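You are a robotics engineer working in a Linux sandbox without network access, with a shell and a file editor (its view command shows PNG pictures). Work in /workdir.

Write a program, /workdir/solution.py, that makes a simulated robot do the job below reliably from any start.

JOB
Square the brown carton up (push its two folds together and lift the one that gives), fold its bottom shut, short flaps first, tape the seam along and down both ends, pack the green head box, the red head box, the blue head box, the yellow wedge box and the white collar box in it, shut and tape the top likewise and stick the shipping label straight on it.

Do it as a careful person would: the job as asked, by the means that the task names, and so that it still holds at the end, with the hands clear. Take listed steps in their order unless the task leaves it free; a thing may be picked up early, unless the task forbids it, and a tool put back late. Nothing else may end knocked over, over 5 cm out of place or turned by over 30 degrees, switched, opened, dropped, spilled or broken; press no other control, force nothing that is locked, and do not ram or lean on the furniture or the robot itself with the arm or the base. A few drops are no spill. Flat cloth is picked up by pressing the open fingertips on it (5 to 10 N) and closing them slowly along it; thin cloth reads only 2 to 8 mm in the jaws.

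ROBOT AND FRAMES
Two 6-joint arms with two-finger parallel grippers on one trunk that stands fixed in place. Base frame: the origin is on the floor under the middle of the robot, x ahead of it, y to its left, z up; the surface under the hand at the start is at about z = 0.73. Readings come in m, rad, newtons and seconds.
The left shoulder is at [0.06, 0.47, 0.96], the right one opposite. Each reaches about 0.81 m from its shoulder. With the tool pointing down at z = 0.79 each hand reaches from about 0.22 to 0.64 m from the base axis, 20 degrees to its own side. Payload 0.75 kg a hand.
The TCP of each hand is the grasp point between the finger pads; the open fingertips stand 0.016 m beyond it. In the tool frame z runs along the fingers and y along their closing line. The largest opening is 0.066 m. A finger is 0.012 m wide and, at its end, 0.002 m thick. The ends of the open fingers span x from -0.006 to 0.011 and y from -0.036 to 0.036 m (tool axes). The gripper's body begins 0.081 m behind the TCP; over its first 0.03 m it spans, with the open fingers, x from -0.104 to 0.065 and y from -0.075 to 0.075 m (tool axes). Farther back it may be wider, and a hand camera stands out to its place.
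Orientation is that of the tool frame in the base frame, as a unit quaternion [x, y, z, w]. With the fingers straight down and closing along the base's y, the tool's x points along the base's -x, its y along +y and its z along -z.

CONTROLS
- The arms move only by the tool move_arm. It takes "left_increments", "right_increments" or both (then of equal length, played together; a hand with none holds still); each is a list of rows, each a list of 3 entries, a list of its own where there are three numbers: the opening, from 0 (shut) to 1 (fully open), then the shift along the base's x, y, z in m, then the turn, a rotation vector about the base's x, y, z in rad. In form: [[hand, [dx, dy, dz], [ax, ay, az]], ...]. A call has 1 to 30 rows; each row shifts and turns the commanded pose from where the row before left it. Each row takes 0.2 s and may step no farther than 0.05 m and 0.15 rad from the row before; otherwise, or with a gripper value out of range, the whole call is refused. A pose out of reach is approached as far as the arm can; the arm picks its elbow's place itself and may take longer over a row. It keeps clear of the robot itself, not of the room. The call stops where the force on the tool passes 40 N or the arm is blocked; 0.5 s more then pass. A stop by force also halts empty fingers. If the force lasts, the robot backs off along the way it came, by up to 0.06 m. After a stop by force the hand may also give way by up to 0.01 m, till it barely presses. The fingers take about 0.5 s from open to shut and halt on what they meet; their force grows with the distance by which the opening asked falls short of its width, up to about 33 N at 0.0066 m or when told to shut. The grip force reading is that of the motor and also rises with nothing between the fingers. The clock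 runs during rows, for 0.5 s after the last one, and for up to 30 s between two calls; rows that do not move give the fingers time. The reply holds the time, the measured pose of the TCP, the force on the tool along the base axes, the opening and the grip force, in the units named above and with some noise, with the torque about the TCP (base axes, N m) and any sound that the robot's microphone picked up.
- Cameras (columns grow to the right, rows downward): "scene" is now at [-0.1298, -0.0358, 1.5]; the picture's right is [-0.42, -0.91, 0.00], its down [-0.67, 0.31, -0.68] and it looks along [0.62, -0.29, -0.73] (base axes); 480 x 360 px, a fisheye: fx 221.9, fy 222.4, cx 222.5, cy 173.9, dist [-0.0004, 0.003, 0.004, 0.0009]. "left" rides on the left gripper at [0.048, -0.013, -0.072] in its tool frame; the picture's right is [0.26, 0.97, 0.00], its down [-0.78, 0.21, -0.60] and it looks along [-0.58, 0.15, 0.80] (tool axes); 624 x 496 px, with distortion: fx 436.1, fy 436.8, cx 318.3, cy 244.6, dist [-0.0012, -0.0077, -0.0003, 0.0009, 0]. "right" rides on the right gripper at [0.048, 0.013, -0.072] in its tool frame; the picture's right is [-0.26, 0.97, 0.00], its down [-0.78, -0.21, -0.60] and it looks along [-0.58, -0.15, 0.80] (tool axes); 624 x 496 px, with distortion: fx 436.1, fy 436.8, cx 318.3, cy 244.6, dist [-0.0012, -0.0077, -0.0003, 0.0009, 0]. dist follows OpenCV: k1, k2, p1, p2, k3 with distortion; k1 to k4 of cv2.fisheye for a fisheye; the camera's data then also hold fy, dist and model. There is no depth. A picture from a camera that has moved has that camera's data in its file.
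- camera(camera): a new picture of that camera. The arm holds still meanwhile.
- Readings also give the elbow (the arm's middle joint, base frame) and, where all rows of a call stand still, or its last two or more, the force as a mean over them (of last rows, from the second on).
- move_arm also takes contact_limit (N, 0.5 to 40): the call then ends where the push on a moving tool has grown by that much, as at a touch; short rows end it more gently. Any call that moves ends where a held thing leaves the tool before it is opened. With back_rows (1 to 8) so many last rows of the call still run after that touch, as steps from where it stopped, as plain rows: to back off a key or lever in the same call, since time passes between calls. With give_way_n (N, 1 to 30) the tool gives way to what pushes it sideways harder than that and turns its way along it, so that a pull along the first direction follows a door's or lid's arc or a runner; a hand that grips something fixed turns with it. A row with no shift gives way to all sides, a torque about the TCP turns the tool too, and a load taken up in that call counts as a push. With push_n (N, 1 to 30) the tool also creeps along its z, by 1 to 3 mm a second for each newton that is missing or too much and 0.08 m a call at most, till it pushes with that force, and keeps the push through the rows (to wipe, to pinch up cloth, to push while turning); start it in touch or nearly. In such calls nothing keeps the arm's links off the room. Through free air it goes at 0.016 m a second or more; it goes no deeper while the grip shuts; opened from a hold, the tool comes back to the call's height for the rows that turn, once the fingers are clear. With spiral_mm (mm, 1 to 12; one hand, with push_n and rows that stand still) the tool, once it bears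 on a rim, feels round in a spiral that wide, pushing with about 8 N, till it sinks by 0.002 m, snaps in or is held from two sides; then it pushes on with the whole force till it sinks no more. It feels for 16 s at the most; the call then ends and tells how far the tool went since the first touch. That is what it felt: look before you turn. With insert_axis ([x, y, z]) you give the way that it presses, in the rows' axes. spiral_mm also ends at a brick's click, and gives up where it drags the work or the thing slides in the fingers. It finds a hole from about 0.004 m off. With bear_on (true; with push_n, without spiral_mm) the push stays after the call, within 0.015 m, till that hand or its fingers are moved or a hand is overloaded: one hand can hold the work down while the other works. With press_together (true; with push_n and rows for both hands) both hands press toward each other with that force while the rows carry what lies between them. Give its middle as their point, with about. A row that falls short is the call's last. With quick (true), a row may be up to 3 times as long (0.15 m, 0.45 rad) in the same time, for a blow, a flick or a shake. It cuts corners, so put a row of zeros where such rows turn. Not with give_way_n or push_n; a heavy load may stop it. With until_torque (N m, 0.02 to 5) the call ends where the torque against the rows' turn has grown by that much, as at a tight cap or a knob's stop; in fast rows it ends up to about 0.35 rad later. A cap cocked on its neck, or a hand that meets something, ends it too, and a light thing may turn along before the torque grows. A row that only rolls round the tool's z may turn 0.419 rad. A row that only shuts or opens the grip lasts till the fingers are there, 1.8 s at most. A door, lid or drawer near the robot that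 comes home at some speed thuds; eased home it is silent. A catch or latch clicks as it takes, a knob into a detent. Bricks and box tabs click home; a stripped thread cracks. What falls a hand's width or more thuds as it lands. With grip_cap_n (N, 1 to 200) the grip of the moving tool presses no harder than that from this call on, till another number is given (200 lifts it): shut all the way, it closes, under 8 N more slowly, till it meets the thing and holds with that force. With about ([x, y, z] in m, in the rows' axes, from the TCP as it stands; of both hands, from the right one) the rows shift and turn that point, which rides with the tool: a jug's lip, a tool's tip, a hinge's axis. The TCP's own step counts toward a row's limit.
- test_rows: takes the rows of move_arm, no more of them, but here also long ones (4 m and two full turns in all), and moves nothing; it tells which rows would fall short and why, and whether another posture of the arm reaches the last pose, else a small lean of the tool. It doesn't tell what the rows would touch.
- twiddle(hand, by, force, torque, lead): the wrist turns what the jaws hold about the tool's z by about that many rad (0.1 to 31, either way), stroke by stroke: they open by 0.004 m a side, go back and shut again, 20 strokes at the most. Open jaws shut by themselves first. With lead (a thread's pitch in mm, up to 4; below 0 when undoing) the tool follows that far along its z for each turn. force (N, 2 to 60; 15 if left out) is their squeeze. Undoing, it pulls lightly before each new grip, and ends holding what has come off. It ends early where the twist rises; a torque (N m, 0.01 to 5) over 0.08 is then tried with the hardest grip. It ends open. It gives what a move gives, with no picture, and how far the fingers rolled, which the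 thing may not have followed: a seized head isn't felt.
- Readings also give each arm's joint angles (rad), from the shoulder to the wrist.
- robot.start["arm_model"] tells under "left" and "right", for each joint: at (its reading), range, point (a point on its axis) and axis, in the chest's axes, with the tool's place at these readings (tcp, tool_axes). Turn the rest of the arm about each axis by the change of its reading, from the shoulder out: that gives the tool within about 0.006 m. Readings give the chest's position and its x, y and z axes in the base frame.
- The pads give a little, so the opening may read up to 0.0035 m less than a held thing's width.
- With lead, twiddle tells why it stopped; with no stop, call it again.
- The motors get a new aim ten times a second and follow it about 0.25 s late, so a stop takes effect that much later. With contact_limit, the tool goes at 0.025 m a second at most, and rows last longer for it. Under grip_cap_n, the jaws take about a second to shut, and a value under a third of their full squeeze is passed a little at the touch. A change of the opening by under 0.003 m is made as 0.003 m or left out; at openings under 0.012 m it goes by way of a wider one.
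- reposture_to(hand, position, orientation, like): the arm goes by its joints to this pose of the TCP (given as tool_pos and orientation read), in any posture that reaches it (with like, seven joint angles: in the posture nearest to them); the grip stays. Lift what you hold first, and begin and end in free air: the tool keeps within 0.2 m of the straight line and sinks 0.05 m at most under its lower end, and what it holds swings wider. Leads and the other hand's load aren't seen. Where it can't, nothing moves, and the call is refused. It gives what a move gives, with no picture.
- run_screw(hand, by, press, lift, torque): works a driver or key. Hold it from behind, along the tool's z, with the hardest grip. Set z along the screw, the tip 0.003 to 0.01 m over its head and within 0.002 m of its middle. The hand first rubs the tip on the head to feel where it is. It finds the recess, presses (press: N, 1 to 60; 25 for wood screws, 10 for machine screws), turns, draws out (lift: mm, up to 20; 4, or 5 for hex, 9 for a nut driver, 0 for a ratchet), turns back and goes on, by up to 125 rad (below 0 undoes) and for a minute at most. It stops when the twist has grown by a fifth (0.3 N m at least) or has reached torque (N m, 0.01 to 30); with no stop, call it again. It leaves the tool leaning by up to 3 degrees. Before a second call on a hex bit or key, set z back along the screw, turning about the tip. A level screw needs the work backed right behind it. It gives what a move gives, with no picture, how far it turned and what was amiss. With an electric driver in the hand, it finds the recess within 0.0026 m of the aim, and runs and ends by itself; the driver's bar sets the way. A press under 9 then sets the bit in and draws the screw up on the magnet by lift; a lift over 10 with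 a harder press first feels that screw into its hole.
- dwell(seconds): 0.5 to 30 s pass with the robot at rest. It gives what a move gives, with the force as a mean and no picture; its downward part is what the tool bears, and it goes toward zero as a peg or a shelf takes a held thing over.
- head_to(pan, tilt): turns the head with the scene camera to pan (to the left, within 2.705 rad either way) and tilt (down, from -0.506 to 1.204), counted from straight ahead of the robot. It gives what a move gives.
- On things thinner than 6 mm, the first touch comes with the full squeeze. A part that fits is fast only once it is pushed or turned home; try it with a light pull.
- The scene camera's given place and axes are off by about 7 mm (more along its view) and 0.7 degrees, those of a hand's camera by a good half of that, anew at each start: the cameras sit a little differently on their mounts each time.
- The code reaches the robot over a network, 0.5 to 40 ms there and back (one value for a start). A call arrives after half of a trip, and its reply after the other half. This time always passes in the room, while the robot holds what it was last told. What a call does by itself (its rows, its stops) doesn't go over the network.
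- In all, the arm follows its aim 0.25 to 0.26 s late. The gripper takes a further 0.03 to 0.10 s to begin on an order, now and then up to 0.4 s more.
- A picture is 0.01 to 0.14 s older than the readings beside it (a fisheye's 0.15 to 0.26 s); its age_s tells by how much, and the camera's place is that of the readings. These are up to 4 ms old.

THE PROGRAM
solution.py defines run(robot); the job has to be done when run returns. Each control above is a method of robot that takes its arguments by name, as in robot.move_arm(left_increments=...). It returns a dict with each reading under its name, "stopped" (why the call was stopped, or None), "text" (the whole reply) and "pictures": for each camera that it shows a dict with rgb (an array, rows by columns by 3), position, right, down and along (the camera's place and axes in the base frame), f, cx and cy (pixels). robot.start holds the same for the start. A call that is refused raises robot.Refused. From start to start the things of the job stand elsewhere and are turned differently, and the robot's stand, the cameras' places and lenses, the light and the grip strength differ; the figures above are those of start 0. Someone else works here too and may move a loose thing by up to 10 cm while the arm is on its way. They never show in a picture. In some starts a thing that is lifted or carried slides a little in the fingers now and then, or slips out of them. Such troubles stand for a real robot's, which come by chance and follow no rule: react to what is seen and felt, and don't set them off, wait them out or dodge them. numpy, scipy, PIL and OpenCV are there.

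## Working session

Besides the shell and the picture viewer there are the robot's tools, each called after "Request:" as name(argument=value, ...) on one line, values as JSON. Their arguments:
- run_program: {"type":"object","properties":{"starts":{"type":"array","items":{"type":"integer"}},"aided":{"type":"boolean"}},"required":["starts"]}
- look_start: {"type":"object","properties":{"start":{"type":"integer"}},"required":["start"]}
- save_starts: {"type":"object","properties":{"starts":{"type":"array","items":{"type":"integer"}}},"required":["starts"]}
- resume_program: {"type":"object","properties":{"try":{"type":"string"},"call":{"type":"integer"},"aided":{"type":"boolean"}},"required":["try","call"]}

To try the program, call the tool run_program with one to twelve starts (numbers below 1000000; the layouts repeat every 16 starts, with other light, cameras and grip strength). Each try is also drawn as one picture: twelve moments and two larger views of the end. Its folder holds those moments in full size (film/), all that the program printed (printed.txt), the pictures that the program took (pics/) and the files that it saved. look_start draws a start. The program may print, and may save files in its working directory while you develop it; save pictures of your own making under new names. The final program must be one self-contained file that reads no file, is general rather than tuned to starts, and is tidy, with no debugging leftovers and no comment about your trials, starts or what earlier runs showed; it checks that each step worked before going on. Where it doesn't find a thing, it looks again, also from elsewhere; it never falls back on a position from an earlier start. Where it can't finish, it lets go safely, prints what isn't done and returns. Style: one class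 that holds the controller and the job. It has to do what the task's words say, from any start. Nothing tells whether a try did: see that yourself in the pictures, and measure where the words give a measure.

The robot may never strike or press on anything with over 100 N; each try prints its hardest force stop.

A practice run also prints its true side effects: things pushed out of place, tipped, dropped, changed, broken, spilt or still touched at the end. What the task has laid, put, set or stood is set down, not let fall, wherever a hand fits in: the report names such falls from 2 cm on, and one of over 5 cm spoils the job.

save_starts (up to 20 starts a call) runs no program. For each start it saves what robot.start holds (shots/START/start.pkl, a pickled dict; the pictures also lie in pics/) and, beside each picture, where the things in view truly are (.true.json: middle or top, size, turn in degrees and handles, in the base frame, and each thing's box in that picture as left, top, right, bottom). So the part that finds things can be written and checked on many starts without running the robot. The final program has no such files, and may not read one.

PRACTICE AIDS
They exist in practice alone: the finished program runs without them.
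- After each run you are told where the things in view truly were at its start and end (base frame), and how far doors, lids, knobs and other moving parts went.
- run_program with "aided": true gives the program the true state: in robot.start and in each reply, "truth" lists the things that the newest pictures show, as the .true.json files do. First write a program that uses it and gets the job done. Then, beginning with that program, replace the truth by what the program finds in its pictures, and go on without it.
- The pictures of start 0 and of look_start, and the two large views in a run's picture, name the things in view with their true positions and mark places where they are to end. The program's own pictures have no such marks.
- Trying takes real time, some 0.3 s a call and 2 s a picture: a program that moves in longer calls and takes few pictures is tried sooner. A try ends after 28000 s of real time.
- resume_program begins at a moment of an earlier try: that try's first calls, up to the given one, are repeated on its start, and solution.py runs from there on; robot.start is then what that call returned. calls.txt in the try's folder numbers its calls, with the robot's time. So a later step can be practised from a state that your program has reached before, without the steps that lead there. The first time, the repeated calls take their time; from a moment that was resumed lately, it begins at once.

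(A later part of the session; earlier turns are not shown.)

Request:
run_program(starts=[16,17,18,35,20,21,38,39,24,41,46,31], aided=true)

```text
start 16: the program ran to its end; ended at 1663 s after 1196 calls; force stops 0; side effects: none; picture: runs/093_start16/film.png
truly, at the start (base frame, m): brown carton middle [0.355, -0.14, 0.732], turned -90.0 degrees; green head box middle [0.464, 0.138, 0.745], turned -101.0 degrees; brown carton inside top [0.313, -0.14, 0.808], turned -90.0 degrees; red head box middle [0.269, 0.167, 0.746], turned -108.0 degrees; blue head box middle [0.437, 0.229, 0.747], turned -171.0 degrees; yellow wedge box middle [0.625, 0.069, 0.745], turned 177.0 degrees; white collar box middle [0.55, 0.196, 0.744], turned 11.0 degrees; shipping label middle [0.585, -0.045, 0.805], turned -90.0 degrees; brown carton left wall middle [0.355, -0.105, 0.738], turned to 2.0 degrees (shut 90.0, open 0.0); brown carton left bottom flap middle [0.273, -0.105, 0.738], turned to 0.0 degrees (shut 90.0, open 0.0); brown carton front bottom flap middle [0.269, -0.14, 0.732], turned to 0.0 degrees (shut 90.0, open 0.0); brown carton left top flap middle [0.437, -0.105, 0.738], turned to 0.0 degrees (shut 90.0, open 0.0); brown carton back wall middle [0.355, -0.29, 0.741], turned to 178.0 degrees (shut 90.0, open 0.0); brown carton front top flap middle [0.441, -0.14, 0.732], turned to 0.0 degrees (shut 90.0, open 0.0); brown carton back bottom flap middle [0.269, -0.29, 0.741], turned to 0.0 degrees (shut 90.0, open 0.0); brown carton back top flap middle [0.441, -0.29, 0.741], turned to 0.0 degrees (shut 90.0, open 0.0)
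truly, at the end (base frame, m): green head box middle [0.464, 0.138, 0.745], turned -101.0 degrees; brown carton inside top [0.299, -0.097, 0.808], turned -89.0 degrees; red head box middle [0.279, 0.235, 0.746], turned -180.0 degrees; blue head box middle [0.437, 0.229, 0.747], turned -171.0 degrees; yellow wedge box middle [0.559, 0.286, 0.745], turned -149.0 degrees; white collar box middle [0.55, 0.196, 0.744], turned 11.0 degrees; shipping label middle [0.585, -0.045, 0.805], turned -90.0 degrees; red tape gun middle [0.409, -0.551, 0.759], turned 10.0 degrees
truly, parts that move: brown carton left wall turns from 90 (shut) to 0 (open) degrees: 2 at the start, 2 to 2 on the way, 2 at the end; brown carton left bottom flap turns from 90 (shut) to 0 (open) degrees: 0 at the start, 0 to 0.4 on the way, 0.3 at the end; brown carton front bottom flap turns from 90 (shut) to 0 (open) degrees: 0 at the start, 0 to 0.1 on the way, 0 at the end; brown carton left top flap turns from 90 (shut) to 0 (open) degrees: 0 at the start, 0 to 0 on the way, 0 at the end; brown carton back wall turns from 90 (shut) to 0 (open) degrees: 178 at the start, 178 to 178 on the way, 178 at the end; brown carton front top flap turns from 90 (shut) to 0 (open) degrees: 0 at the start, 0 to 0.1 on the way, 0.1 at the end; brown carton back bottom flap turns from 90 (shut) to 0 (open) degrees: 0 at the start, 0 to 0.1 on the way, 0.1 at the end; brown carton back top flap turns from 90 (shut) to 0 (open) degrees: 0 at the start, 0 to 0.1 on the way, 0.1 at the end
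                                                                                                                                                                                                                                                                                                                                                                                                                                                                                                                                                                                                                                                                                                                                                                                                                                                                                                                                                                                                                                                                                                                                                                                                                                                                                                                                                                                                                                                                                                                                                                                                                                                                                                                                                                                                                                                                                                                                                                                                                                                                                                                                                                                                                                                                                                                                                                                                                                                                                                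                                                                                                  .

start 17: the program ran to its end; ended at 1663 s after 1203 calls; force stops 0; side effects: none; picture: runs/093_start17/film.png
truly, at the start (base frame, m): brown carton middle [0.399, -0.112, 0.732], turned -81.0 degrees; green head box middle [0.565, 0.11, 0.745], turned -137.0 degrees; brown carton inside top [0.357, -0.118, 0.808], turned -81.0 degrees; red head box middle [0.257, 0.096, 0.746], turned 177.0 degrees; blue head box middle [0.283, 0.256, 0.747], turned -116.0 degrees; yellow wedge box middle [0.432, 0.091, 0.745], turned -81.0 degrees; white collar box middle [0.49, 0.265, 0.744], turned -105.0 degrees; shipping label middle [0.575, -0.041, 0.805], turned -110.0 degrees; brown carton left bottom flap middle [0.312, -0.09, 0.738], turned to 0.0 degrees (shut 90.0, open 0.0); brown carton front bottom flap middle [0.314, -0.125, 0.732], turned to 0.0 degrees (shut 90.0, open 0.0); brown carton left wall middle [0.393, -0.077, 0.738], turned to 2.0 degrees (shut 90.0, open 0.0); brown carton back bottom flap middle [0.338, -0.273, 0.741], turned to 0.0 degrees (shut 90.0, open 0.0); brown carton left top flap middle [0.475, -0.064, 0.738], turned to 0.0 degrees (shut 90.0, open 0.0); brown carton back wall middle [0.423, -0.26, 0.741], turned to 178.0 degrees (shut 90.0, open 0.0); brown carton front top flap middle [0.484, -0.098, 0.732], turned to 0.0 degrees (shut 90.0, open 0.0); brown carton back top flap middle [0.508, -0.246, 0.741], turned to 0.0 degrees (shut 90.0, open 0.0)
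truly, at the end (base frame, m): green head box middle [0.66, 0.12, 0.745], turned -139.0 degrees; brown carton inside top [0.298, -0.098, 0.808], turned -90.0 degrees; red head box middle [0.4, 0.187, 0.746], turned -179.0 degrees; blue head box middle [0.283, 0.256, 0.747], turned -116.0 degrees; yellow wedge box middle [0.4, 0.286, 0.745], turned -91.0 degrees; white collar box middle [0.49, 0.265, 0.744], turned -105.0 degrees; shipping label middle [0.575, -0.041, 0.805], turned -110.0 degrees; red tape gun middle [0.395, -0.509, 0.759], turned 2.0 degrees
truly, parts that move: brown carton left bottom flap turns from 90 (shut) to 0 (open) degrees: 0 at the start, 0 to 0.4 on the way, 0.3 at the end; brown carton front bottom flap turns from 90 (shut) to 0 (open) degrees: 0 at the start, 0 to 0.1 on the way, 0 at the end; brown carton left wall turns from 90 (shut) to 0 (open) degrees: 2 at the start, 2 to 2 on the way, 2 at the end; brown carton back bottom flap turns from 90 (shut) to 0 (open) degrees: 0 at the start, 0 to 0 on the way, 0 at the end; brown carton left top flap turns from 90 (shut) to 0 (open) degrees: 0 at the start, 0 to 0 on the way, 0 at the end; brown carton back wall turns from 90 (shut) to 0 (open) degrees: 178 at the start, 178 to 178 on the way, 178 at the end; brown carton front top flap turns from 90 (shut) to 0 (open) degrees: 0 at the start, 0 to 0.1 on the way, 0.1 at the end; brown carton back top flap turns from 90 (shut) to 0 (open) degrees: 0 at the start, 0 to 0 on the way, 0 at the end
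                                                                                                                                                                                                                                                                                                                                                                                                                                                                                                                                                                                                                                                                                                                                                                                                                                                                                                                                                                                                                                                                                                                                                                                                                                                                                                                                                                                                                                                                                                                                                                                                                                                                                                                                                                                                                                                                                                                                                                                                                                                                                                                                                                                                                                                                                                                                                                                                                                                                                                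                                                                                                  .

start 18: the program ran to its end; ended at 1680 s after 1209 calls; force stops 0; side effects: none; picture: runs/093_start18/film.png
truly, at the start (base frame, m): brown carton middle [0.359, -0.201, 0.732], turned -106.0 degrees; green head box middle [0.277, -0.02, 0.745], turned -10.0 degrees; brown carton inside top [0.318, -0.19, 0.808], turned -106.0 degrees; red head box middle [0.249, 0.096, 0.746], turned 74.0 degrees; blue head box middle [0.425, 0.232, 0.747], turned 42.0 degrees; yellow wedge box middle [0.349, 0.128, 0.745], turned 24.0 degrees; white collar box middle [0.393, 0.036, 0.744], turned -47.0 degrees; shipping label middle [0.579, -0.057, 0.805], turned -120.0 degrees; brown carton left wall middle [0.368, -0.167, 0.738], turned to 2.0 degrees (shut 90.0, open 0.0); brown carton back wall middle [0.318, -0.345, 0.741], turned to 178.0 degrees (shut 90.0, open 0.0); brown carton left bottom flap middle [0.289, -0.145, 0.738], turned to 0.0 degrees (shut 90.0, open 0.0); brown carton front bottom flap middle [0.276, -0.178, 0.732], turned to 0.0 degrees (shut 90.0, open 0.0); brown carton left top flap middle [0.448, -0.19, 0.738], turned to 0.0 degrees (shut 90.0, open 0.0); brown carton back bottom flap middle [0.235, -0.322, 0.741], turned to 0.0 degrees (shut 90.0, open 0.0); brown carton front top flap middle [0.442, -0.224, 0.732], turned to 0.0 degrees (shut 90.0, open 0.0); brown carton back top flap middle [0.401, -0.369, 0.741], turned to 0.0 degrees (shut 90.0, open 0.0)
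truly, at the end (base frame, m): brown carton middle [0.339, -0.103, 0.732], turned -91.0 degrees; green head box middle [0.333, 0.327, 0.745], turned -62.0 degrees; brown carton inside top [0.297, -0.102, 0.808], turned -91.0 degrees; red head box middle [0.253, 0.25, 0.746], turned 59.0 degrees; blue head box middle [0.425, 0.232, 0.747], turned 42.0 degrees; yellow wedge box middle [0.455, 0.151, 0.745], turned 29.0 degrees; white collar box middle [0.554, 0.172, 0.744], turned -61.0 degrees; shipping label middle [0.579, -0.057, 0.805], turned -120.0 degrees; red tape gun middle [0.42, -0.61, 0.759], turned 22.0 degrees
truly, parts that move: brown carton left wall turns from 90 (shut) to 0 (open) degrees: 2 at the start, 2 to 2 on the way, 2 at the end; brown carton back wall turns from 90 (shut) to 0 (open) degrees: 178 at the start, 178 to 178 on the way, 178 at the end; brown carton left bottom flap turns from 90 (shut) to 0 (open) degrees: 0 at the start, 0 to 0.4 on the way, 0.3 at the end; brown carton front bottom flap turns from 90 (shut) to 0 (open) degrees: 0 at the start, 0 to 0.1 on the way, 0 at the end; brown carton left top flap turns from 90 (shut) to 0 (open) degrees: 0 at the start, 0 to 0 on the way, 0 at the end; brown carton back bottom flap turns from 90 (shut) to 0 (open) degrees: 0 at the start, 0 to 0 on the way, 0 at the end; brown carton front top flap turns from 90 (shut) to 0 (open) degrees: 0 at the start, 0 to 0.1 on the way, 0.1 at the end; brown carton back top flap turns from 90 (shut) to 0 (open) degrees: 0 at the start, 0 to 0 on the way, 0 at the end
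                                                                                                                                                                                                                                                                                                                                                                                                                                                                                                                                                                                                                                                                                                                                                                                                                                                                                                                                                                                                                                                                                                                                                                                                                                                                                                                                                                                                                                                                                                                                                                                                                                                                                                                                                                                                                                                                                                                                                                                                                                                                                                                                                                                                                                                                                                                                                                                                                                                                                                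                                                                                                  .

start 35: the program ran to its end; ended at 1715 s after 1224 calls; force stops 0; side effects: none; picture: runs/093_start35/film.png
truly, at the start (base frame, m): brown carton middle [0.301, -0.178, 0.732], turned -97.0 degrees; green head box middle [0.254, 0.004, 0.745], turned 74.0 degrees; brown carton inside top [0.259, -0.173, 0.808], turned -97.0 degrees; red head box middle [0.273, 0.137, 0.746], turned 47.0 degrees; blue head box middle [0.414, 0.128, 0.747], turned 111.0 degrees; yellow wedge box middle [0.505, 0.055, 0.745], turned 75.0 degrees; white collar box middle [0.543, 0.177, 0.744], turned -119.0 degrees; shipping label middle [0.575, -0.07, 0.805], turned -121.0 degrees; brown carton left top flap middle [0.387, -0.153, 0.738], turned to 0.0 degrees (shut 90.0, open 0.0); brown carton front top flap middle [0.387, -0.188, 0.732], turned to 0.0 degrees (shut 90.0, open 0.0); brown carton left wall middle [0.305, -0.143, 0.738], turned to 2.0 degrees (shut 90.0, open 0.0); brown carton back top flap middle [0.369, -0.337, 0.741], turned to 0.0 degrees (shut 90.0, open 0.0); brown carton back wall middle [0.283, -0.327, 0.741], turned to 178.0 degrees (shut 90.0, open 0.0); brown carton left bottom flap middle [0.223, -0.133, 0.738], turned to 0.0 degrees (shut 90.0, open 0.0); brown carton back bottom flap middle [0.197, -0.317, 0.741], turned to 0.0 degrees (shut 90.0, open 0.0); label feeder middle [0.597, -0.084, 0.767], turned -121.0 degrees
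truly, at the end (base frame, m): brown carton middle [0.347, -0.093, 0.732], turned -91.0 degrees; green head box middle [0.254, 0.339, 0.745], turned 62.0 degrees; brown carton inside top [0.305, -0.092, 0.808], turned -91.0 degrees; red head box middle [0.279, 0.238, 0.746], turned 1.0 degrees; blue head box middle [0.43, 0.191, 0.747], turned 121.0 degrees; yellow wedge box middle [0.481, 0.265, 0.745], turned 121.0 degrees; white collar box middle [0.543, 0.177, 0.744], turned -119.0 degrees; shipping label middle [0.575, -0.07, 0.805], turned -121.0 degrees; red tape gun middle [0.442, -0.624, 0.759], turned -8.0 degrees
truly, parts that move: brown carton left top flap turns from 90 (shut) to 0 (open) degrees: 0 at the start, 0 to 0.4 on the way, 0.2 at the end; brown carton front top flap turns from 90 (shut) to 0 (open) degrees: 0 at the start, 0 to 0.1 on the way, 0.1 at the end; brown carton left wall turns from 90 (shut) to 0 (open) degrees: 2 at the start, 2 to 2 on the way, 2 at the end; brown carton back top flap turns from 90 (shut) to 0 (open) degrees: 0 at the start, 0 to 0.1 on the way, 0.1 at the end; brown carton back wall turns from 90 (shut) to 0 (open) degrees: 178 at the start, 178 to 178 on the way, 178 at the end; brown carton left bottom flap turns from 90 (shut) to 0 (open) degrees: 0 at the start, 0 to 0.4 on the way, 0.3 at the end; brown carton back bottom flap turns from 90 (shut) to 0 (open) degrees: 0 at the start, 0 to 0.1 on the way, 0.1 at the end; brown carton front bottom flap turns from 90 (shut) to 0 (open) degrees: 0 at the start, 0 to 0.1 on the way, 0 at the end
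                                                                                                                                                                                                                                                                                                                                                                                                                                                                                                                                                                                                                                                                                                                                                                                                                                                                                                                                                                                                                                                                                                                                                                                                                                                                                                                                                                                                                                                                                                                                                                                                                                                                                                                                                                                                                                                                                                                                                                                                                                                                                                                                                                                                                                                                                                                                                                                                                                                                                                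                                                                                                  .

start 20: the program ran to its end; ended at 1699 s after 1222 calls; force stops 0; side effects: none; picture: runs/093_start20/film.png
truly, at the start (base frame, m): brown carton middle [0.398, -0.289, 0.732], turned -117.0 degrees; green head box middle [0.53, 0.081, 0.745], turned -59.0 degrees; brown carton inside top [0.361, -0.27, 0.808], turned -117.0 degrees; red head box middle [0.414, 0.121, 0.746], turned -84.0 degrees; blue head box middle [0.274, -0.026, 0.747], turned 46.0 degrees; yellow wedge box middle [0.453, -0.068, 0.745], turned 75.0 degrees; white collar box middle [0.429, 0.236, 0.744], turned 114.0 degrees; shipping label middle [0.58, -0.177, 0.805], turned -99.0 degrees; brown carton front top flap middle [0.475, -0.328, 0.732], turned to 0.0 degrees (shut 90.0, open 0.0); brown carton left top flap middle [0.488, -0.295, 0.738], turned to 0.0 degrees (shut 90.0, open 0.0); brown carton left wall middle [0.414, -0.258, 0.738], turned to 2.0 degrees (shut 90.0, open 0.0); brown carton back top flap middle [0.407, -0.462, 0.741], turned to 0.0 degrees (shut 90.0, open 0.0); brown carton back wall middle [0.33, -0.422, 0.741], turned to 178.0 degrees (shut 90.0, open 0.0); brown carton left bottom flap middle [0.341, -0.22, 0.738], turned to 0.0 degrees (shut 90.0, open 0.0); brown carton front bottom flap middle [0.321, -0.25, 0.732], turned to 0.0 degrees (shut 90.0, open 0.0); brown carton back bottom flap middle [0.253, -0.383, 0.741], turned to 0.0 degrees (shut 90.0, open 0.0)
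truly, at the end (base frame, m): green head box middle [0.53, 0.081, 0.745], turned -59.0 degrees; brown carton inside top [0.301, -0.094, 0.808], turned -89.0 degrees; red head box middle [0.533, 0.212, 0.746], turned -59.0 degrees; blue head box middle [0.278, 0.234, 0.747], turned 1.0 degrees; yellow wedge box middle [0.562, -0.361, 0.745], turned 61.0 degrees; white collar box middle [0.429, 0.236, 0.744], turned 114.0 degrees; shipping label middle [0.58, -0.177, 0.805], turned -99.0 degrees; red tape gun middle [0.441, -0.658, 0.759], turned 22.0 degrees
truly, parts that move: brown carton front top flap turns from 90 (shut) to 0 (open) degrees: 0 at the start, 0 to 0 on the way, 0 at the end; brown carton left top flap turns from 90 (shut) to 0 (open) degrees: 0 at the start, 0 to 0.1 on the way, 0.1 at the end; brown carton left wall turns from 90 (shut) to 0 (open) degrees: 2 at the start, 2 to 2 on the way, 2 at the end; brown carton back top flap turns from 90 (shut) to 0 (open) degrees: 0 at the start, 0 to 0.1 on the way, 0.1 at the end; brown carton back wall turns from 90 (shut) to 0 (open) degrees: 178 at the start, 178 to 178 on the way, 178 at the end; brown carton left bottom flap turns from 90 (shut) to 0 (open) degrees: 0 at the start, 0 to 0.4 on the way, 0.3 at the end; brown carton front bottom flap turns from 90 (shut) to 0 (open) degrees: 0 at the start, 0 to 0.1 on the way, 0 at the end; brown carton back bottom flap turns from 90 (shut) to 0 (open) degrees: 0 at the start, 0 to 0.1 on the way, 0.1 at the end
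                                                                                                                                                                                                                                                                                                                                                                                                                                                                                                                                                                                                                                                                                                                                                                                                                                                                                                                                                                                                                                                                                                                                                                                                                                                                                                                                                                                                                                                                                                                                                                                                                                                                                                                                                                                                                                                                                                                                                                                                                                                                                                                                                                                                                                                                                                                                                                                                                                                                                                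                                                                                                  .

start 21: the program ran to its end; ended at 1673 s after 1212 calls; force stops 0; side effects: none; picture: runs/093_start21/film.png
truly, at the start (base frame, m): green head box middle [0.533, 0.155, 0.745], turned -99.0 degrees; brown carton inside top [0.286, -0.221, 0.808], turned -66.0 degrees; red head box middle [0.471, 0.058, 0.746], turned -1.0 degrees; blue head box middle [0.446, 0.26, 0.747], turned -57.0 degrees; yellow wedge box middle [0.342, 0.164, 0.745], turned 123.0 degrees; white collar box middle [0.334, 0.063, 0.744], turned 112.0 degrees; shipping label middle [0.587, -0.112, 0.805], turned -70.0 degrees; brown carton back wall middle [0.386, -0.34, 0.741], turned to 178.0 degrees (shut 90.0, open 0.0); brown carton back top flap middle [0.465, -0.305, 0.741], turned to 0.0 degrees (shut 90.0, open 0.0); brown carton front top flap middle [0.404, -0.168, 0.732], turned to 0.0 degrees (shut 90.0, open 0.0); brown carton left wall middle [0.31, -0.171, 0.738], turned to 2.0 degrees (shut 90.0, open 0.0); brown carton left top flap middle [0.386, -0.138, 0.738], turned to 0.0 degrees (shut 90.0, open 0.0); brown carton back bottom flap middle [0.307, -0.376, 0.741], turned to 0.0 degrees (shut 90.0, open 0.0); brown carton left bottom flap middle [0.235, -0.205, 0.738], turned to 0.0 degrees (shut 90.0, open 0.0); label feeder middle [0.612, -0.103, 0.767], turned -70.0 degrees; red tape gun middle [0.485, -0.607, 0.759], turned 17.0 degrees
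truly, at the end (base frame, m): green head box middle [0.533, 0.155, 0.745], turned -99.0 degrees; brown carton inside top [0.299, -0.098, 0.808], turned -90.0 degrees; red head box middle [0.578, 0.261, 0.746], turned 1.0 degrees; blue head box middle [0.446, 0.26, 0.747], turned -57.0 degrees; yellow wedge box middle [0.407, 0.181, 0.745], turned 120.0 degrees; white collar box middle [0.304, 0.233, 0.744], turned 180.0 degrees; shipping label middle [0.587, -0.112, 0.805], turned -70.0 degrees; red tape gun middle [0.485, -0.607, 0.759], turned 17.0 degrees
truly, parts that move: brown carton back wall turns from 90 (shut) to 0 (open) degrees: 178 at the start, 178 to 178 on the way, 178 at the end; brown carton back top flap turns from 90 (shut) to 0 (open) degrees: 0 at the start, 0 to 0 on the way, 0 at the end; brown carton front top flap turns from 90 (shut) to 0 (open) degrees: 0 at the start, 0 to 0.1 on the way, 0.1 at the end; brown carton left wall turns from 90 (shut) to 0 (open) degrees: 2 at the start, 2 to 2 on the way, 2 at the end; brown carton left top flap turns from 90 (shut) to 0 (open) degrees: 0 at the start, 0 to 0.4 on the way, 0.2 at the end; brown carton back bottom flap turns from 90 (shut) to 0 (open) degrees: 0 at the start, 0 to 0 on the way, 0 at the end; brown carton left bottom flap turns from 90 (shut) to 0 (open) degrees: 0 at the start, 0 to 0.4 on the way, 0.3 at the end; brown carton front bottom flap turns from 90 (shut) to 0 (open) degrees: 0 at the start, 0 to 0.1 on the way, 0 at the end
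                                                                                                                                                                                                                                                                                                                                                                                                                                                                                                                                                                                                                                                                                                                                                                                                                                                                                                                                                                                                                                                                                                                                                                                                                                                                                                                                                                                                                                                                                                                                                                                                                                                                                                                                                                                                                                                                                                                                                                                                                                                                                                                                                                                                                                                                                                                                                                                                                                                                                                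                                                                                                  .

start 38: the program ran to its end; ended at 1733 s after 1244 calls; force stops 0; side effects: none; picture: runs/093_start38/film.png
truly, at the start (base frame, m): green head box middle [0.397, -0.031, 0.745], turned 93.0 degrees; brown carton inside top [0.373, -0.262, 0.808], turned -117.0 degrees; red head box middle [0.267, -0.078, 0.746], turned 22.0 degrees; blue head box middle [0.327, 0.14, 0.747], turned -103.0 degrees; yellow wedge box middle [0.44, 0.062, 0.745], turned 8.0 degrees; white collar box middle [0.475, 0.172, 0.744], turned -130.0 degrees; shipping label middle [0.619, -0.128, 0.805], turned -129.0 degrees; brown carton left top flap middle [0.5, -0.286, 0.738], turned to 0.0 degrees (shut 90.0, open 0.0); brown carton front top flap middle [0.488, -0.32, 0.732], turned to 0.0 degrees (shut 90.0, open 0.0); brown carton left wall middle [0.426, -0.249, 0.738], turned to 2.0 degrees (shut 90.0, open 0.0); brown carton back top flap middle [0.42, -0.454, 0.741], turned to 0.0 degrees (shut 90.0, open 0.0); brown carton back wall middle [0.343, -0.415, 0.741], turned to 178.0 degrees (shut 90.0, open 0.0); brown carton left bottom flap middle [0.352, -0.213, 0.738], turned to 0.0 degrees (shut 90.0, open 0.0); brown carton front bottom flap middle [0.333, -0.242, 0.732], turned to 0.0 degrees (shut 90.0, open 0.0); brown carton back bottom flap middle [0.266, -0.376, 0.741], turned to 0.0 degrees (shut 90.0, open 0.0); label feeder middle [0.639, -0.144, 0.767], turned -129.0 degrees
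truly, at the end (base frame, m): brown carton middle [0.343, -0.094, 0.732], turned -90.0 degrees; green head box middle [0.305, 0.261, 0.745], turned 92.0 degrees; brown carton inside top [0.301, -0.094, 0.808], turned -90.0 degrees; red head box middle [0.502, 0.286, 0.746], turned 0.0 degrees; blue head box middle [0.377, 0.247, 0.747], turned -90.0 degrees; yellow wedge box middle [0.532, 0.082, 0.745], turned -29.0 degrees; white collar box middle [0.475, 0.172, 0.744], turned -130.0 degrees; shipping label middle [0.619, -0.128, 0.805], turned -129.0 degrees; red tape gun middle [0.432, -0.661, 0.759], turned 5.0 degrees
truly, parts that move: brown carton left top flap turns from 90 (shut) to 0 (open) degrees: 0 at the start, 0 to 0.1 on the way, 0.1 at the end; brown carton front top flap turns from 90 (shut) to 0 (open) degrees: 0 at the start, 0 to 0 on the way, 0 at the end; brown carton left wall turns from 90 (shut) to 0 (open) degrees: 2 at the start, 2 to 2 on the way, 2 at the end; brown carton back top flap turns from 90 (shut) to 0 (open) degrees: 0 at the start, 0 to 0.1 on the way, 0.1 at the end; brown carton back wall turns from 90 (shut) to 0 (open) degrees: 178 at the start, 178 to 178 on the way, 178 at the end; brown carton left bottom flap turns from 90 (shut) to 0 (open) degrees: 0 at the start, 0 to 0.4 on the way, 0.3 at the end; brown carton front bottom flap turns from 90 (shut) to 0 (open) degrees: 0 at the start, 0 to 0.1 on the way, 0 at the end; brown carton back bottom flap turns from 90 (shut) to 0 (open) degrees: 0 at the start, 0 to 0.1 on the way, 0.1 at the end
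                                                                                                                                                                                                                                                                                                                                                                                                                                                                                                                                                                                                                                                                                                                                                                                                                                                                                                                                                                                                                                                                                                                                                                                                                                                                                                                                                                                                                                                                                                                                                                                                                                                                                                                                                                                                                                                                                                                                                                                                                                                                                                                                                                                                                                                                                                                                                                                                                                                                                                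                                                                                                  .

start 39: the program ran to its end; ended at 1708 s after 1232 calls; force stops 0; side effects: none; picture: runs/093_start39/film.png
truly, at the start (base frame, m): brown carton middle [0.413, -0.155, 0.732], turned -78.0 degrees; green head box middle [0.484, 0.267, 0.745], turned 22.0 degrees; brown carton inside top [0.372, -0.164, 0.808], turned -78.0 degrees; red head box middle [0.619, 0.153, 0.746], turned -35.0 degrees; blue head box middle [0.327, 0.327, 0.747], turned 151.0 degrees; yellow wedge box middle [0.335, 0.096, 0.745], turned 102.0 degrees; white collar box middle [0.471, 0.087, 0.744], turned 46.0 degrees; shipping label middle [0.59, -0.064, 0.805], turned -79.0 degrees; brown carton left wall middle [0.405, -0.121, 0.738], turned to 2.0 degrees (shut 90.0, open 0.0); brown carton left bottom flap middle [0.325, -0.138, 0.738], turned to 0.0 degrees (shut 90.0, open 0.0); brown carton front bottom flap middle [0.328, -0.173, 0.732], turned to 0.0 degrees (shut 90.0, open 0.0); brown carton left top flap middle [0.486, -0.104, 0.738], turned to 0.0 degrees (shut 90.0, open 0.0); brown carton front top flap middle [0.497, -0.137, 0.732], turned to 0.0 degrees (shut 90.0, open 0.0); brown carton back wall middle [0.444, -0.302, 0.741], turned to 178.0 degrees (shut 90.0, open 0.0); brown carton back bottom flap middle [0.359, -0.319, 0.741], turned to 0.0 degrees (shut 90.0, open 0.0); brown carton back top flap middle [0.528, -0.284, 0.741], turned to 0.0 degrees (shut 90.0, open 0.0)
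truly, at the end (base frame, m): green head box middle [0.484, 0.267, 0.745], turned 22.0 degrees; brown carton inside top [0.301, -0.098, 0.808], turned -90.0 degrees; red head box middle [0.583, 0.159, 0.746], turned -60.0 degrees; blue head box middle [0.339, 0.334, 0.747], turned -180.0 degrees; yellow wedge box middle [0.383, 0.211, 0.745], turned 90.0 degrees; white collar box middle [0.482, 0.109, 0.744], turned 90.0 degrees; shipping label middle [0.59, -0.064, 0.805], turned -79.0 degrees; red tape gun middle [0.407, -0.577, 0.759], turned -4.0 degrees
truly, parts that move: brown carton left wall turns from 90 (shut) to 0 (open) degrees: 2 at the start, 2 to 2 on the way, 2 at the end; brown carton left bottom flap turns from 90 (shut) to 0 (open) degrees: 0 at the start, 0 to 0.4 on the way, 0.3 at the end; brown carton front bottom flap turns from 90 (shut) to 0 (open) degrees: 0 at the start, 0 to 0.1 on the way, 0 at the end; brown carton left top flap turns from 90 (shut) to 0 (open) degrees: 0 at the start, 0 to 0 on the way, 0 at the end; brown carton front top flap turns from 90 (shut) to 0 (open) degrees: 0 at the start, 0 to 0.1 on the way, 0.1 at the end; brown carton back wall turns from 90 (shut) to 0 (open) degrees: 178 at the start, 178 to 178 on the way, 178 at the end; brown carton back bottom flap turns from 90 (shut) to 0 (open) degrees: 0 at the start, 0 to 0 on the way, 0 at the end; brown carton back top flap turns from 90 (shut) to 0 (open) degrees: 0 at the start, 0 to 0 on the way, 0 at the end
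                                                                                                                                                                                                                                                                                                                                                                                                                                                                                                                                                                                                                                                                                                                                                                                                                                                                                                                                                                                                                                                                                                                                                                                                                                                                                                                                                                                                                                                                                                                                                                                                                                                                                                                                                                                                                                                                                                                                                                                                                                                                                                                                                                                                                                                                                                                                                                                                                                                                                                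                                                                                                  .

start 24: the program ran to its end; ended at 272 s after 127 calls; force stops 0; side effects: none; picture: runs/093_start24/film.png
truly, at the start (base frame, m): brown carton middle [0.402, -0.188, 0.732], turned -89.0 degrees; green head box middle [0.259, -0.036, 0.745], turned -161.0 degrees; brown carton inside top [0.36, -0.188, 0.808], turned -89.0 degrees; red head box middle [0.386, 0.082, 0.746], turned 122.0 degrees; blue head box middle [0.439, -0.013, 0.747], turned -169.0 degrees; yellow wedge box middle [0.369, 0.233, 0.745], turned 162.0 degrees; white collar box middle [0.525, 0.169, 0.744], turned -179.0 degrees; shipping label middle [0.553, -0.187, 0.805], turned -88.0 degrees; brown carton left bottom flap middle [0.319, -0.153, 0.738], turned to 0.0 degrees (shut 90.0, open 0.0); brown carton front bottom flap middle [0.316, -0.189, 0.732], turned to 0.0 degrees (shut 90.0, open 0.0); brown carton left wall middle [0.402, -0.152, 0.738], turned to 2.0 degrees (shut 90.0, open 0.0); brown carton back bottom flap middle [0.318, -0.339, 0.741], turned to 0.0 degrees (shut 90.0, open 0.0); brown carton back wall middle [0.404, -0.337, 0.741], turned to 178.0 degrees (shut 90.0, open 0.0); brown carton left top flap middle [0.484, -0.151, 0.738], turned to 0.0 degrees (shut 90.0, open 0.0); brown carton front top flap middle [0.489, -0.187, 0.732], turned to 0.0 degrees (shut 90.0, open 0.0); brown carton back top flap middle [0.49, -0.336, 0.741], turned to 0.0 degrees (shut 90.0, open 0.0)
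truly, at the end (base frame, m): brown carton middle [0.299, 0.02, 0.732], turned -71.0 degrees; green head box middle [0.256, 0.261, 0.745], turned -120.0 degrees; brown carton inside top [0.259, 0.007, 0.808], turned -71.0 degrees; red head box middle [0.457, 0.281, 0.746], turned 120.0 degrees; blue head box middle [0.533, 0.055, 0.747], turned 120.0 degrees; yellow wedge box middle [0.369, 0.233, 0.745], turned 162.0 degrees; white collar box middle [0.525, 0.169, 0.744], turned -179.0 degrees; shipping label middle [0.553, -0.187, 0.805], turned -88.0 degrees; red tape gun middle [0.418, -0.609, 0.759], turned 20.0 degrees
truly, parts that move: brown carton left bottom flap turns from 90 (shut) to 0 (open) degrees: 0 at the start, 0 to 0 on the way, 0 at the end; brown carton front bottom flap turns from 90 (shut) to 0 (open) degrees: 0 at the start, 0 to 0.1 on the way, 0.1 at the end; brown carton left wall turns from 90 (shut) to 0 (open) degrees: 2 at the start, 2 to 2 on the way, 2 at the end; brown carton back bottom flap turns from 90 (shut) to 0 (open) degrees: 0 at the start, 0 to 0 on the way, 0 at the end; brown carton back wall turns from 90 (shut) to 0 (open) degrees: 178 at the start, 178 to 178 on the way, 178 at the end; brown carton left top flap turns from 90 (shut) to 0 (open) degrees: 0 at the start, 0 to 0.4 on the way, 0.2 at the end; brown carton front top flap turns from 90 (shut) to 0 (open) degrees: 0 at the start, 0 to 0.1 on the way, 0.1 at the end; brown carton back top flap turns from 90 (shut) to 0 (open) degrees: 0 at the start, 0 to 0 on the way, 0 at the end
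                                                                                                                                                                                                                                                                                                                                                                                                                                                                                                                                                                                                                                                                                                                                                                                                                                                                                                                                                                                                                                                                                                                                                                                                                                                                                                                                                                                                                                                                                                                                                                                                                                                                                                                                                                                                                                                                                                                                                                                                                                                                                                                                                                                                                                                                                                                                                                                                                                                                                                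                                                                                                  .

start 41: the program ran to its end; ended at 1750 s after 1229 calls; force stops 0; side effects: none; picture: runs/093_start41/film.png
truly, at the start (base frame, m): green head box middle [0.407, 0.183, 0.745], turned -96.0 degrees; brown carton inside top [0.263, -0.14, 0.808], turned -90.0 degrees; red head box middle [0.252, 0.174, 0.746], turned -108.0 degrees; blue head box middle [0.4, 0.28, 0.747], turned 20.0 degrees; yellow wedge box middle [0.289, 0.032, 0.745], turned -157.0 degrees; white collar box middle [0.554, 0.098, 0.744], turned -82.0 degrees; shipping label middle [0.535, -0.045, 0.805], turned -90.0 degrees; brown carton left top flap middle [0.387, -0.105, 0.738], turned to 0.0 degrees (shut 90.0, open 0.0); brown carton front top flap middle [0.391, -0.14, 0.732], turned to 0.0 degrees (shut 90.0, open 0.0); brown carton left wall middle [0.305, -0.105, 0.738], turned to 2.0 degrees (shut 90.0, open 0.0); brown carton back top flap middle [0.391, -0.29, 0.741], turned to 0.0 degrees (shut 90.0, open 0.0); brown carton back wall middle [0.305, -0.29, 0.741], turned to 178.0 degrees (shut 90.0, open 0.0); label feeder middle [0.561, -0.045, 0.767], turned -90.0 degrees; brown carton left bottom flap middle [0.223, -0.105, 0.738], turned to 0.0 degrees (shut 90.0, open 0.0); brown carton back bottom flap middle [0.219, -0.29, 0.741], turned to 0.0 degrees (shut 90.0, open 0.0); carton leaflet middle [0.714, -0.385, 0.863], turned -90.0 degrees
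truly, at the end (base frame, m): green head box middle [0.411, 0.181, 0.745], turned 179.0 degrees; brown carton inside top [0.303, -0.096, 0.808], turned -91.0 degrees; red head box middle [0.255, 0.254, 0.746], turned -120.0 degrees; blue head box middle [0.4, 0.28, 0.747], turned 20.0 degrees; yellow wedge box middle [0.533, 0.208, 0.745], turned -120.0 degrees; white collar box middle [0.587, 0.31, 0.744], turned -89.0 degrees; shipping label middle [0.535, -0.045, 0.805], turned -90.0 degrees; red tape gun middle [0.359, -0.551, 0.759], turned 10.0 degrees
truly, parts that move: brown carton left top flap turns from 90 (shut) to 0 (open) degrees: 0 at the start, 0 to 0.1 on the way, 0.1 at the end; brown carton front top flap turns from 90 (shut) to 0 (open) degrees: 0 at the start, 0 to 0.1 on the way, 0.1 at the end; brown carton left wall turns from 90 (shut) to 0 (open) degrees: 2 at the start, 2 to 2 on the way, 2 at the end; brown carton back top flap turns from 90 (shut) to 0 (open) degrees: 0 at the start, 0 to 0.1 on the way, 0.1 at the end; brown carton back wall turns from 90 (shut) to 0 (open) degrees: 178 at the start, 178 to 178 on the way, 178 at the end; brown carton left bottom flap turns from 90 (shut) to 0 (open) degrees: 0 at the start, 0 to 0.4 on the way, 0.3 at the end; brown carton back bottom flap turns from 90 (shut) to 0 (open) degrees: 0 at the start, 0 to 0.1 on the way, 0.1 at the end; brown carton front bottom flap turns from 90 (shut) to 0 (open) degrees: 0 at the start, 0 to 0.1 on the way, 0 at the end
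                                                                                                                                                                                                                                                                                                                                                                                                                                                                                                                                                                                                                                                                                                                                                                                                                                                                                                                                                                                                                                                                                                                                                                                                                                                                                                                                                                                                                                                                                                                                                                                                                                                                                                                                                                                                                                                                                                                                                                                                                                                                                                                                                                                                                                                                                                                                                                                                                                                                                                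                                                                                                  .

start 46: the program ran to its end; ended at 1738 s after 1240 calls; force stops 0; side effects: none; picture: runs/093_start46/film.png
truly, at the start (base frame, m): brown carton middle [0.38, -0.224, 0.732], turned -92.0 degrees; green head box middle [0.263, -0.078, 0.745], turned -140.0 degrees; brown carton inside top [0.338, -0.223, 0.808], turned -92.0 degrees; red head box middle [0.374, 0.037, 0.746], turned -33.0 degrees; blue head box middle [0.284, 0.162, 0.747], turned -77.0 degrees; yellow wedge box middle [0.55, -0.235, 0.745], turned 149.0 degrees; white collar box middle [0.525, -0.018, 0.744], turned -154.0 degrees; shipping label middle [0.624, -0.118, 0.805], turned -89.0 degrees; brown carton back wall middle [0.376, -0.374, 0.741], turned to 178.0 degrees (shut 90.0, open 0.0); brown carton back bottom flap middle [0.29, -0.371, 0.741], turned to 0.0 degrees (shut 90.0, open 0.0); brown carton left wall middle [0.381, -0.189, 0.738], turned to 2.0 degrees (shut 90.0, open 0.0); brown carton left bottom flap middle [0.299, -0.187, 0.738], turned to 0.0 degrees (shut 90.0, open 0.0); brown carton back top flap middle [0.462, -0.376, 0.741], turned to 0.0 degrees (shut 90.0, open 0.0); brown carton front bottom flap middle [0.294, -0.222, 0.732], turned to 0.0 degrees (shut 90.0, open 0.0); brown carton left top flap middle [0.464, -0.191, 0.738], turned to 0.0 degrees (shut 90.0, open 0.0); brown carton front top flap middle [0.467, -0.226, 0.732], turned to 0.0 degrees (shut 90.0, open 0.0)
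truly, at the end (base frame, m): brown carton middle [0.334, -0.097, 0.732], turned -90.0 degrees; green head box middle [0.425, 0.237, 0.745], turned -118.0 degrees; brown carton inside top [0.292, -0.098, 0.808], turned -90.0 degrees; red head box middle [0.472, 0.108, 0.746], turned -59.0 degrees; blue head box middle [0.297, 0.23, 0.747], turned 0.0 degrees; yellow wedge box middle [0.551, -0.266, 0.745], turned -122.0 degrees; white collar box middle [0.546, -0.365, 0.744], turned 150.0 degrees; shipping label middle [0.624, -0.118, 0.805], turned -89.0 degrees; red tape gun middle [0.433, -0.666, 0.759], turned 29.0 degrees
truly, parts that move: brown carton back wall turns from 90 (shut) to 0 (open) degrees: 178 at the start, 178 to 178 on the way, 178 at the end; brown carton back bottom flap turns from 90 (shut) to 0 (open) degrees: 0 at the start, 0 to 0.1 on the way, 0.1 at the end; brown carton left wall turns from 90 (shut) to 0 (open) degrees: 2 at the start, 2 to 2 on the way, 2 at the end; brown carton left bottom flap turns from 90 (shut) to 0 (open) degrees: 0 at the start, 0 to 0.4 on the way, 0.3 at the end; brown carton back top flap turns from 90 (shut) to 0 (open) degrees: 0 at the start, 0 to 0.1 on the way, 0.1 at the end; brown carton front bottom flap turns from 90 (shut) to 0 (open) degrees: 0 at the start, 0 to 0.1 on the way, 0 at the end; brown carton left top flap turns from 90 (shut) to 0 (open) degrees: 0 at the start, 0 to 0.1 on the way, 0.1 at the end; brown carton front top flap turns from 90 (shut) to 0 (open) degrees: 0 at the start, 0 to 0.1 on the way, 0.1 at the end
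                                                                                                                                                                                                                                                                                                                                                                                                                                                                                                                                                                                                                                                                                                                                                                                                                                                                                                                                                                                                                                                                                                                                                                                                                                                                                                                                                                                                                                                                                                                                                                                                                                                                                                                                                                                                                                                                                                                                                                                                                                                                                                                                                                                                                                                                                                                                                                                                                                                                                                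                                                                                                  .

start 31: the program ran to its end; ended at 1691 s after 1218 calls; force stops 0; side effects: none; picture: runs/093_start31/film.png
truly, at the start (base frame, m): brown carton middle [0.336, -0.105, 0.732], turned -92.0 degrees; green head box middle [0.388, 0.061, 0.745], turned -172.0 degrees; brown carton inside top [0.294, -0.103, 0.808], turned -92.0 degrees; red head box middle [0.276, 0.172, 0.746], turned 170.0 degrees; blue head box middle [0.382, 0.269, 0.747], turned -6.0 degrees; yellow wedge box middle [0.412, 0.146, 0.745], turned 132.0 degrees; white collar box middle [0.524, -0.172, 0.744], turned 42.0 degrees; shipping label middle [0.618, 0.073, 0.805], turned -64.0 degrees; brown carton left wall middle [0.337, -0.069, 0.738], turned to 2.0 degrees (shut 90.0, open 0.0); brown carton left bottom flap middle [0.255, -0.066, 0.738], turned to 0.0 degrees (shut 90.0, open 0.0); brown carton back wall middle [0.33, -0.254, 0.741], turned to 178.0 degrees (shut 90.0, open 0.0); brown carton left top flap middle [0.42, -0.072, 0.738], turned to 0.0 degrees (shut 90.0, open 0.0); brown carton front top flap middle [0.422, -0.108, 0.732], turned to 0.0 degrees (shut 90.0, open 0.0); brown carton back bottom flap middle [0.244, -0.251, 0.741], turned to 0.0 degrees (shut 90.0, open 0.0); brown carton back top flap middle [0.417, -0.257, 0.741], turned to 0.0 degrees (shut 90.0, open 0.0); label feeder middle [0.641, 0.085, 0.767], turned -64.0 degrees
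truly, at the end (base frame, m): brown carton middle [0.343, -0.094, 0.732], turned -89.0 degrees; green head box middle [0.556, 0.211, 0.745], turned -180.0 degrees; brown carton inside top [0.301, -0.094, 0.808], turned -89.0 degrees; red head box middle [0.276, 0.314, 0.746], turned -120.0 degrees; blue head box middle [0.382, 0.269, 0.747], turned -6.0 degrees; yellow wedge box middle [0.454, 0.164, 0.745], turned 120.0 degrees; white collar box middle [0.532, -0.156, 0.744], turned 90.0 degrees; shipping label middle [0.618, 0.073, 0.805], turned -64.0 degrees; red tape gun middle [0.414, -0.507, 0.759], turned 9.0 degrees
truly, parts that move: brown carton left wall turns from 90 (shut) to 0 (open) degrees: 2 at the start, 2 to 2 on the way, 2 at the end; brown carton left bottom flap turns from 90 (shut) to 0 (open) degrees: 0 at the start, 0 to 0.4 on the way, 0.3 at the end; brown carton back wall turns from 90 (shut) to 0 (open) degrees: 178 at the start, 178 to 178 on the way, 178 at the end; brown carton left top flap turns from 90 (shut) to 0 (open) degrees: 0 at the start, 0 to 0 on the way, 0 at the end; brown carton front top flap turns from 90 (shut) to 0 (open) degrees: 0 at the start, 0 to 0.1 on the way, 0.1 at the end; brown carton back bottom flap turns from 90 (shut) to 0 (open) degrees: 0 at the start, 0 to 0 on the way, 0 at the end; brown carton back top flap turns from 90 (shut) to 0 (open) degrees: 0 at the start, 0 to 0 on the way, 0 at the end; brown carton front bottom flap turns from 90 (shut) to 0 (open) degrees: 0 at the start, 0 to 0 on the way, 0 at the end
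                                                                                                                                                                                                                                                                                                                                                                                                                                                                                                                                                                                                                                                                                                                                                                                                                                                                                                                                                                                                                                                                                                                                                                                                                                                                                                                                                                                                                                                                                                                                                                                                                                                                                                                                                                                                                                                                                                                                                                                                                                                                                                                                                                                                                                                                                                                                                                                                                                                                                                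                                                                                                  .
```

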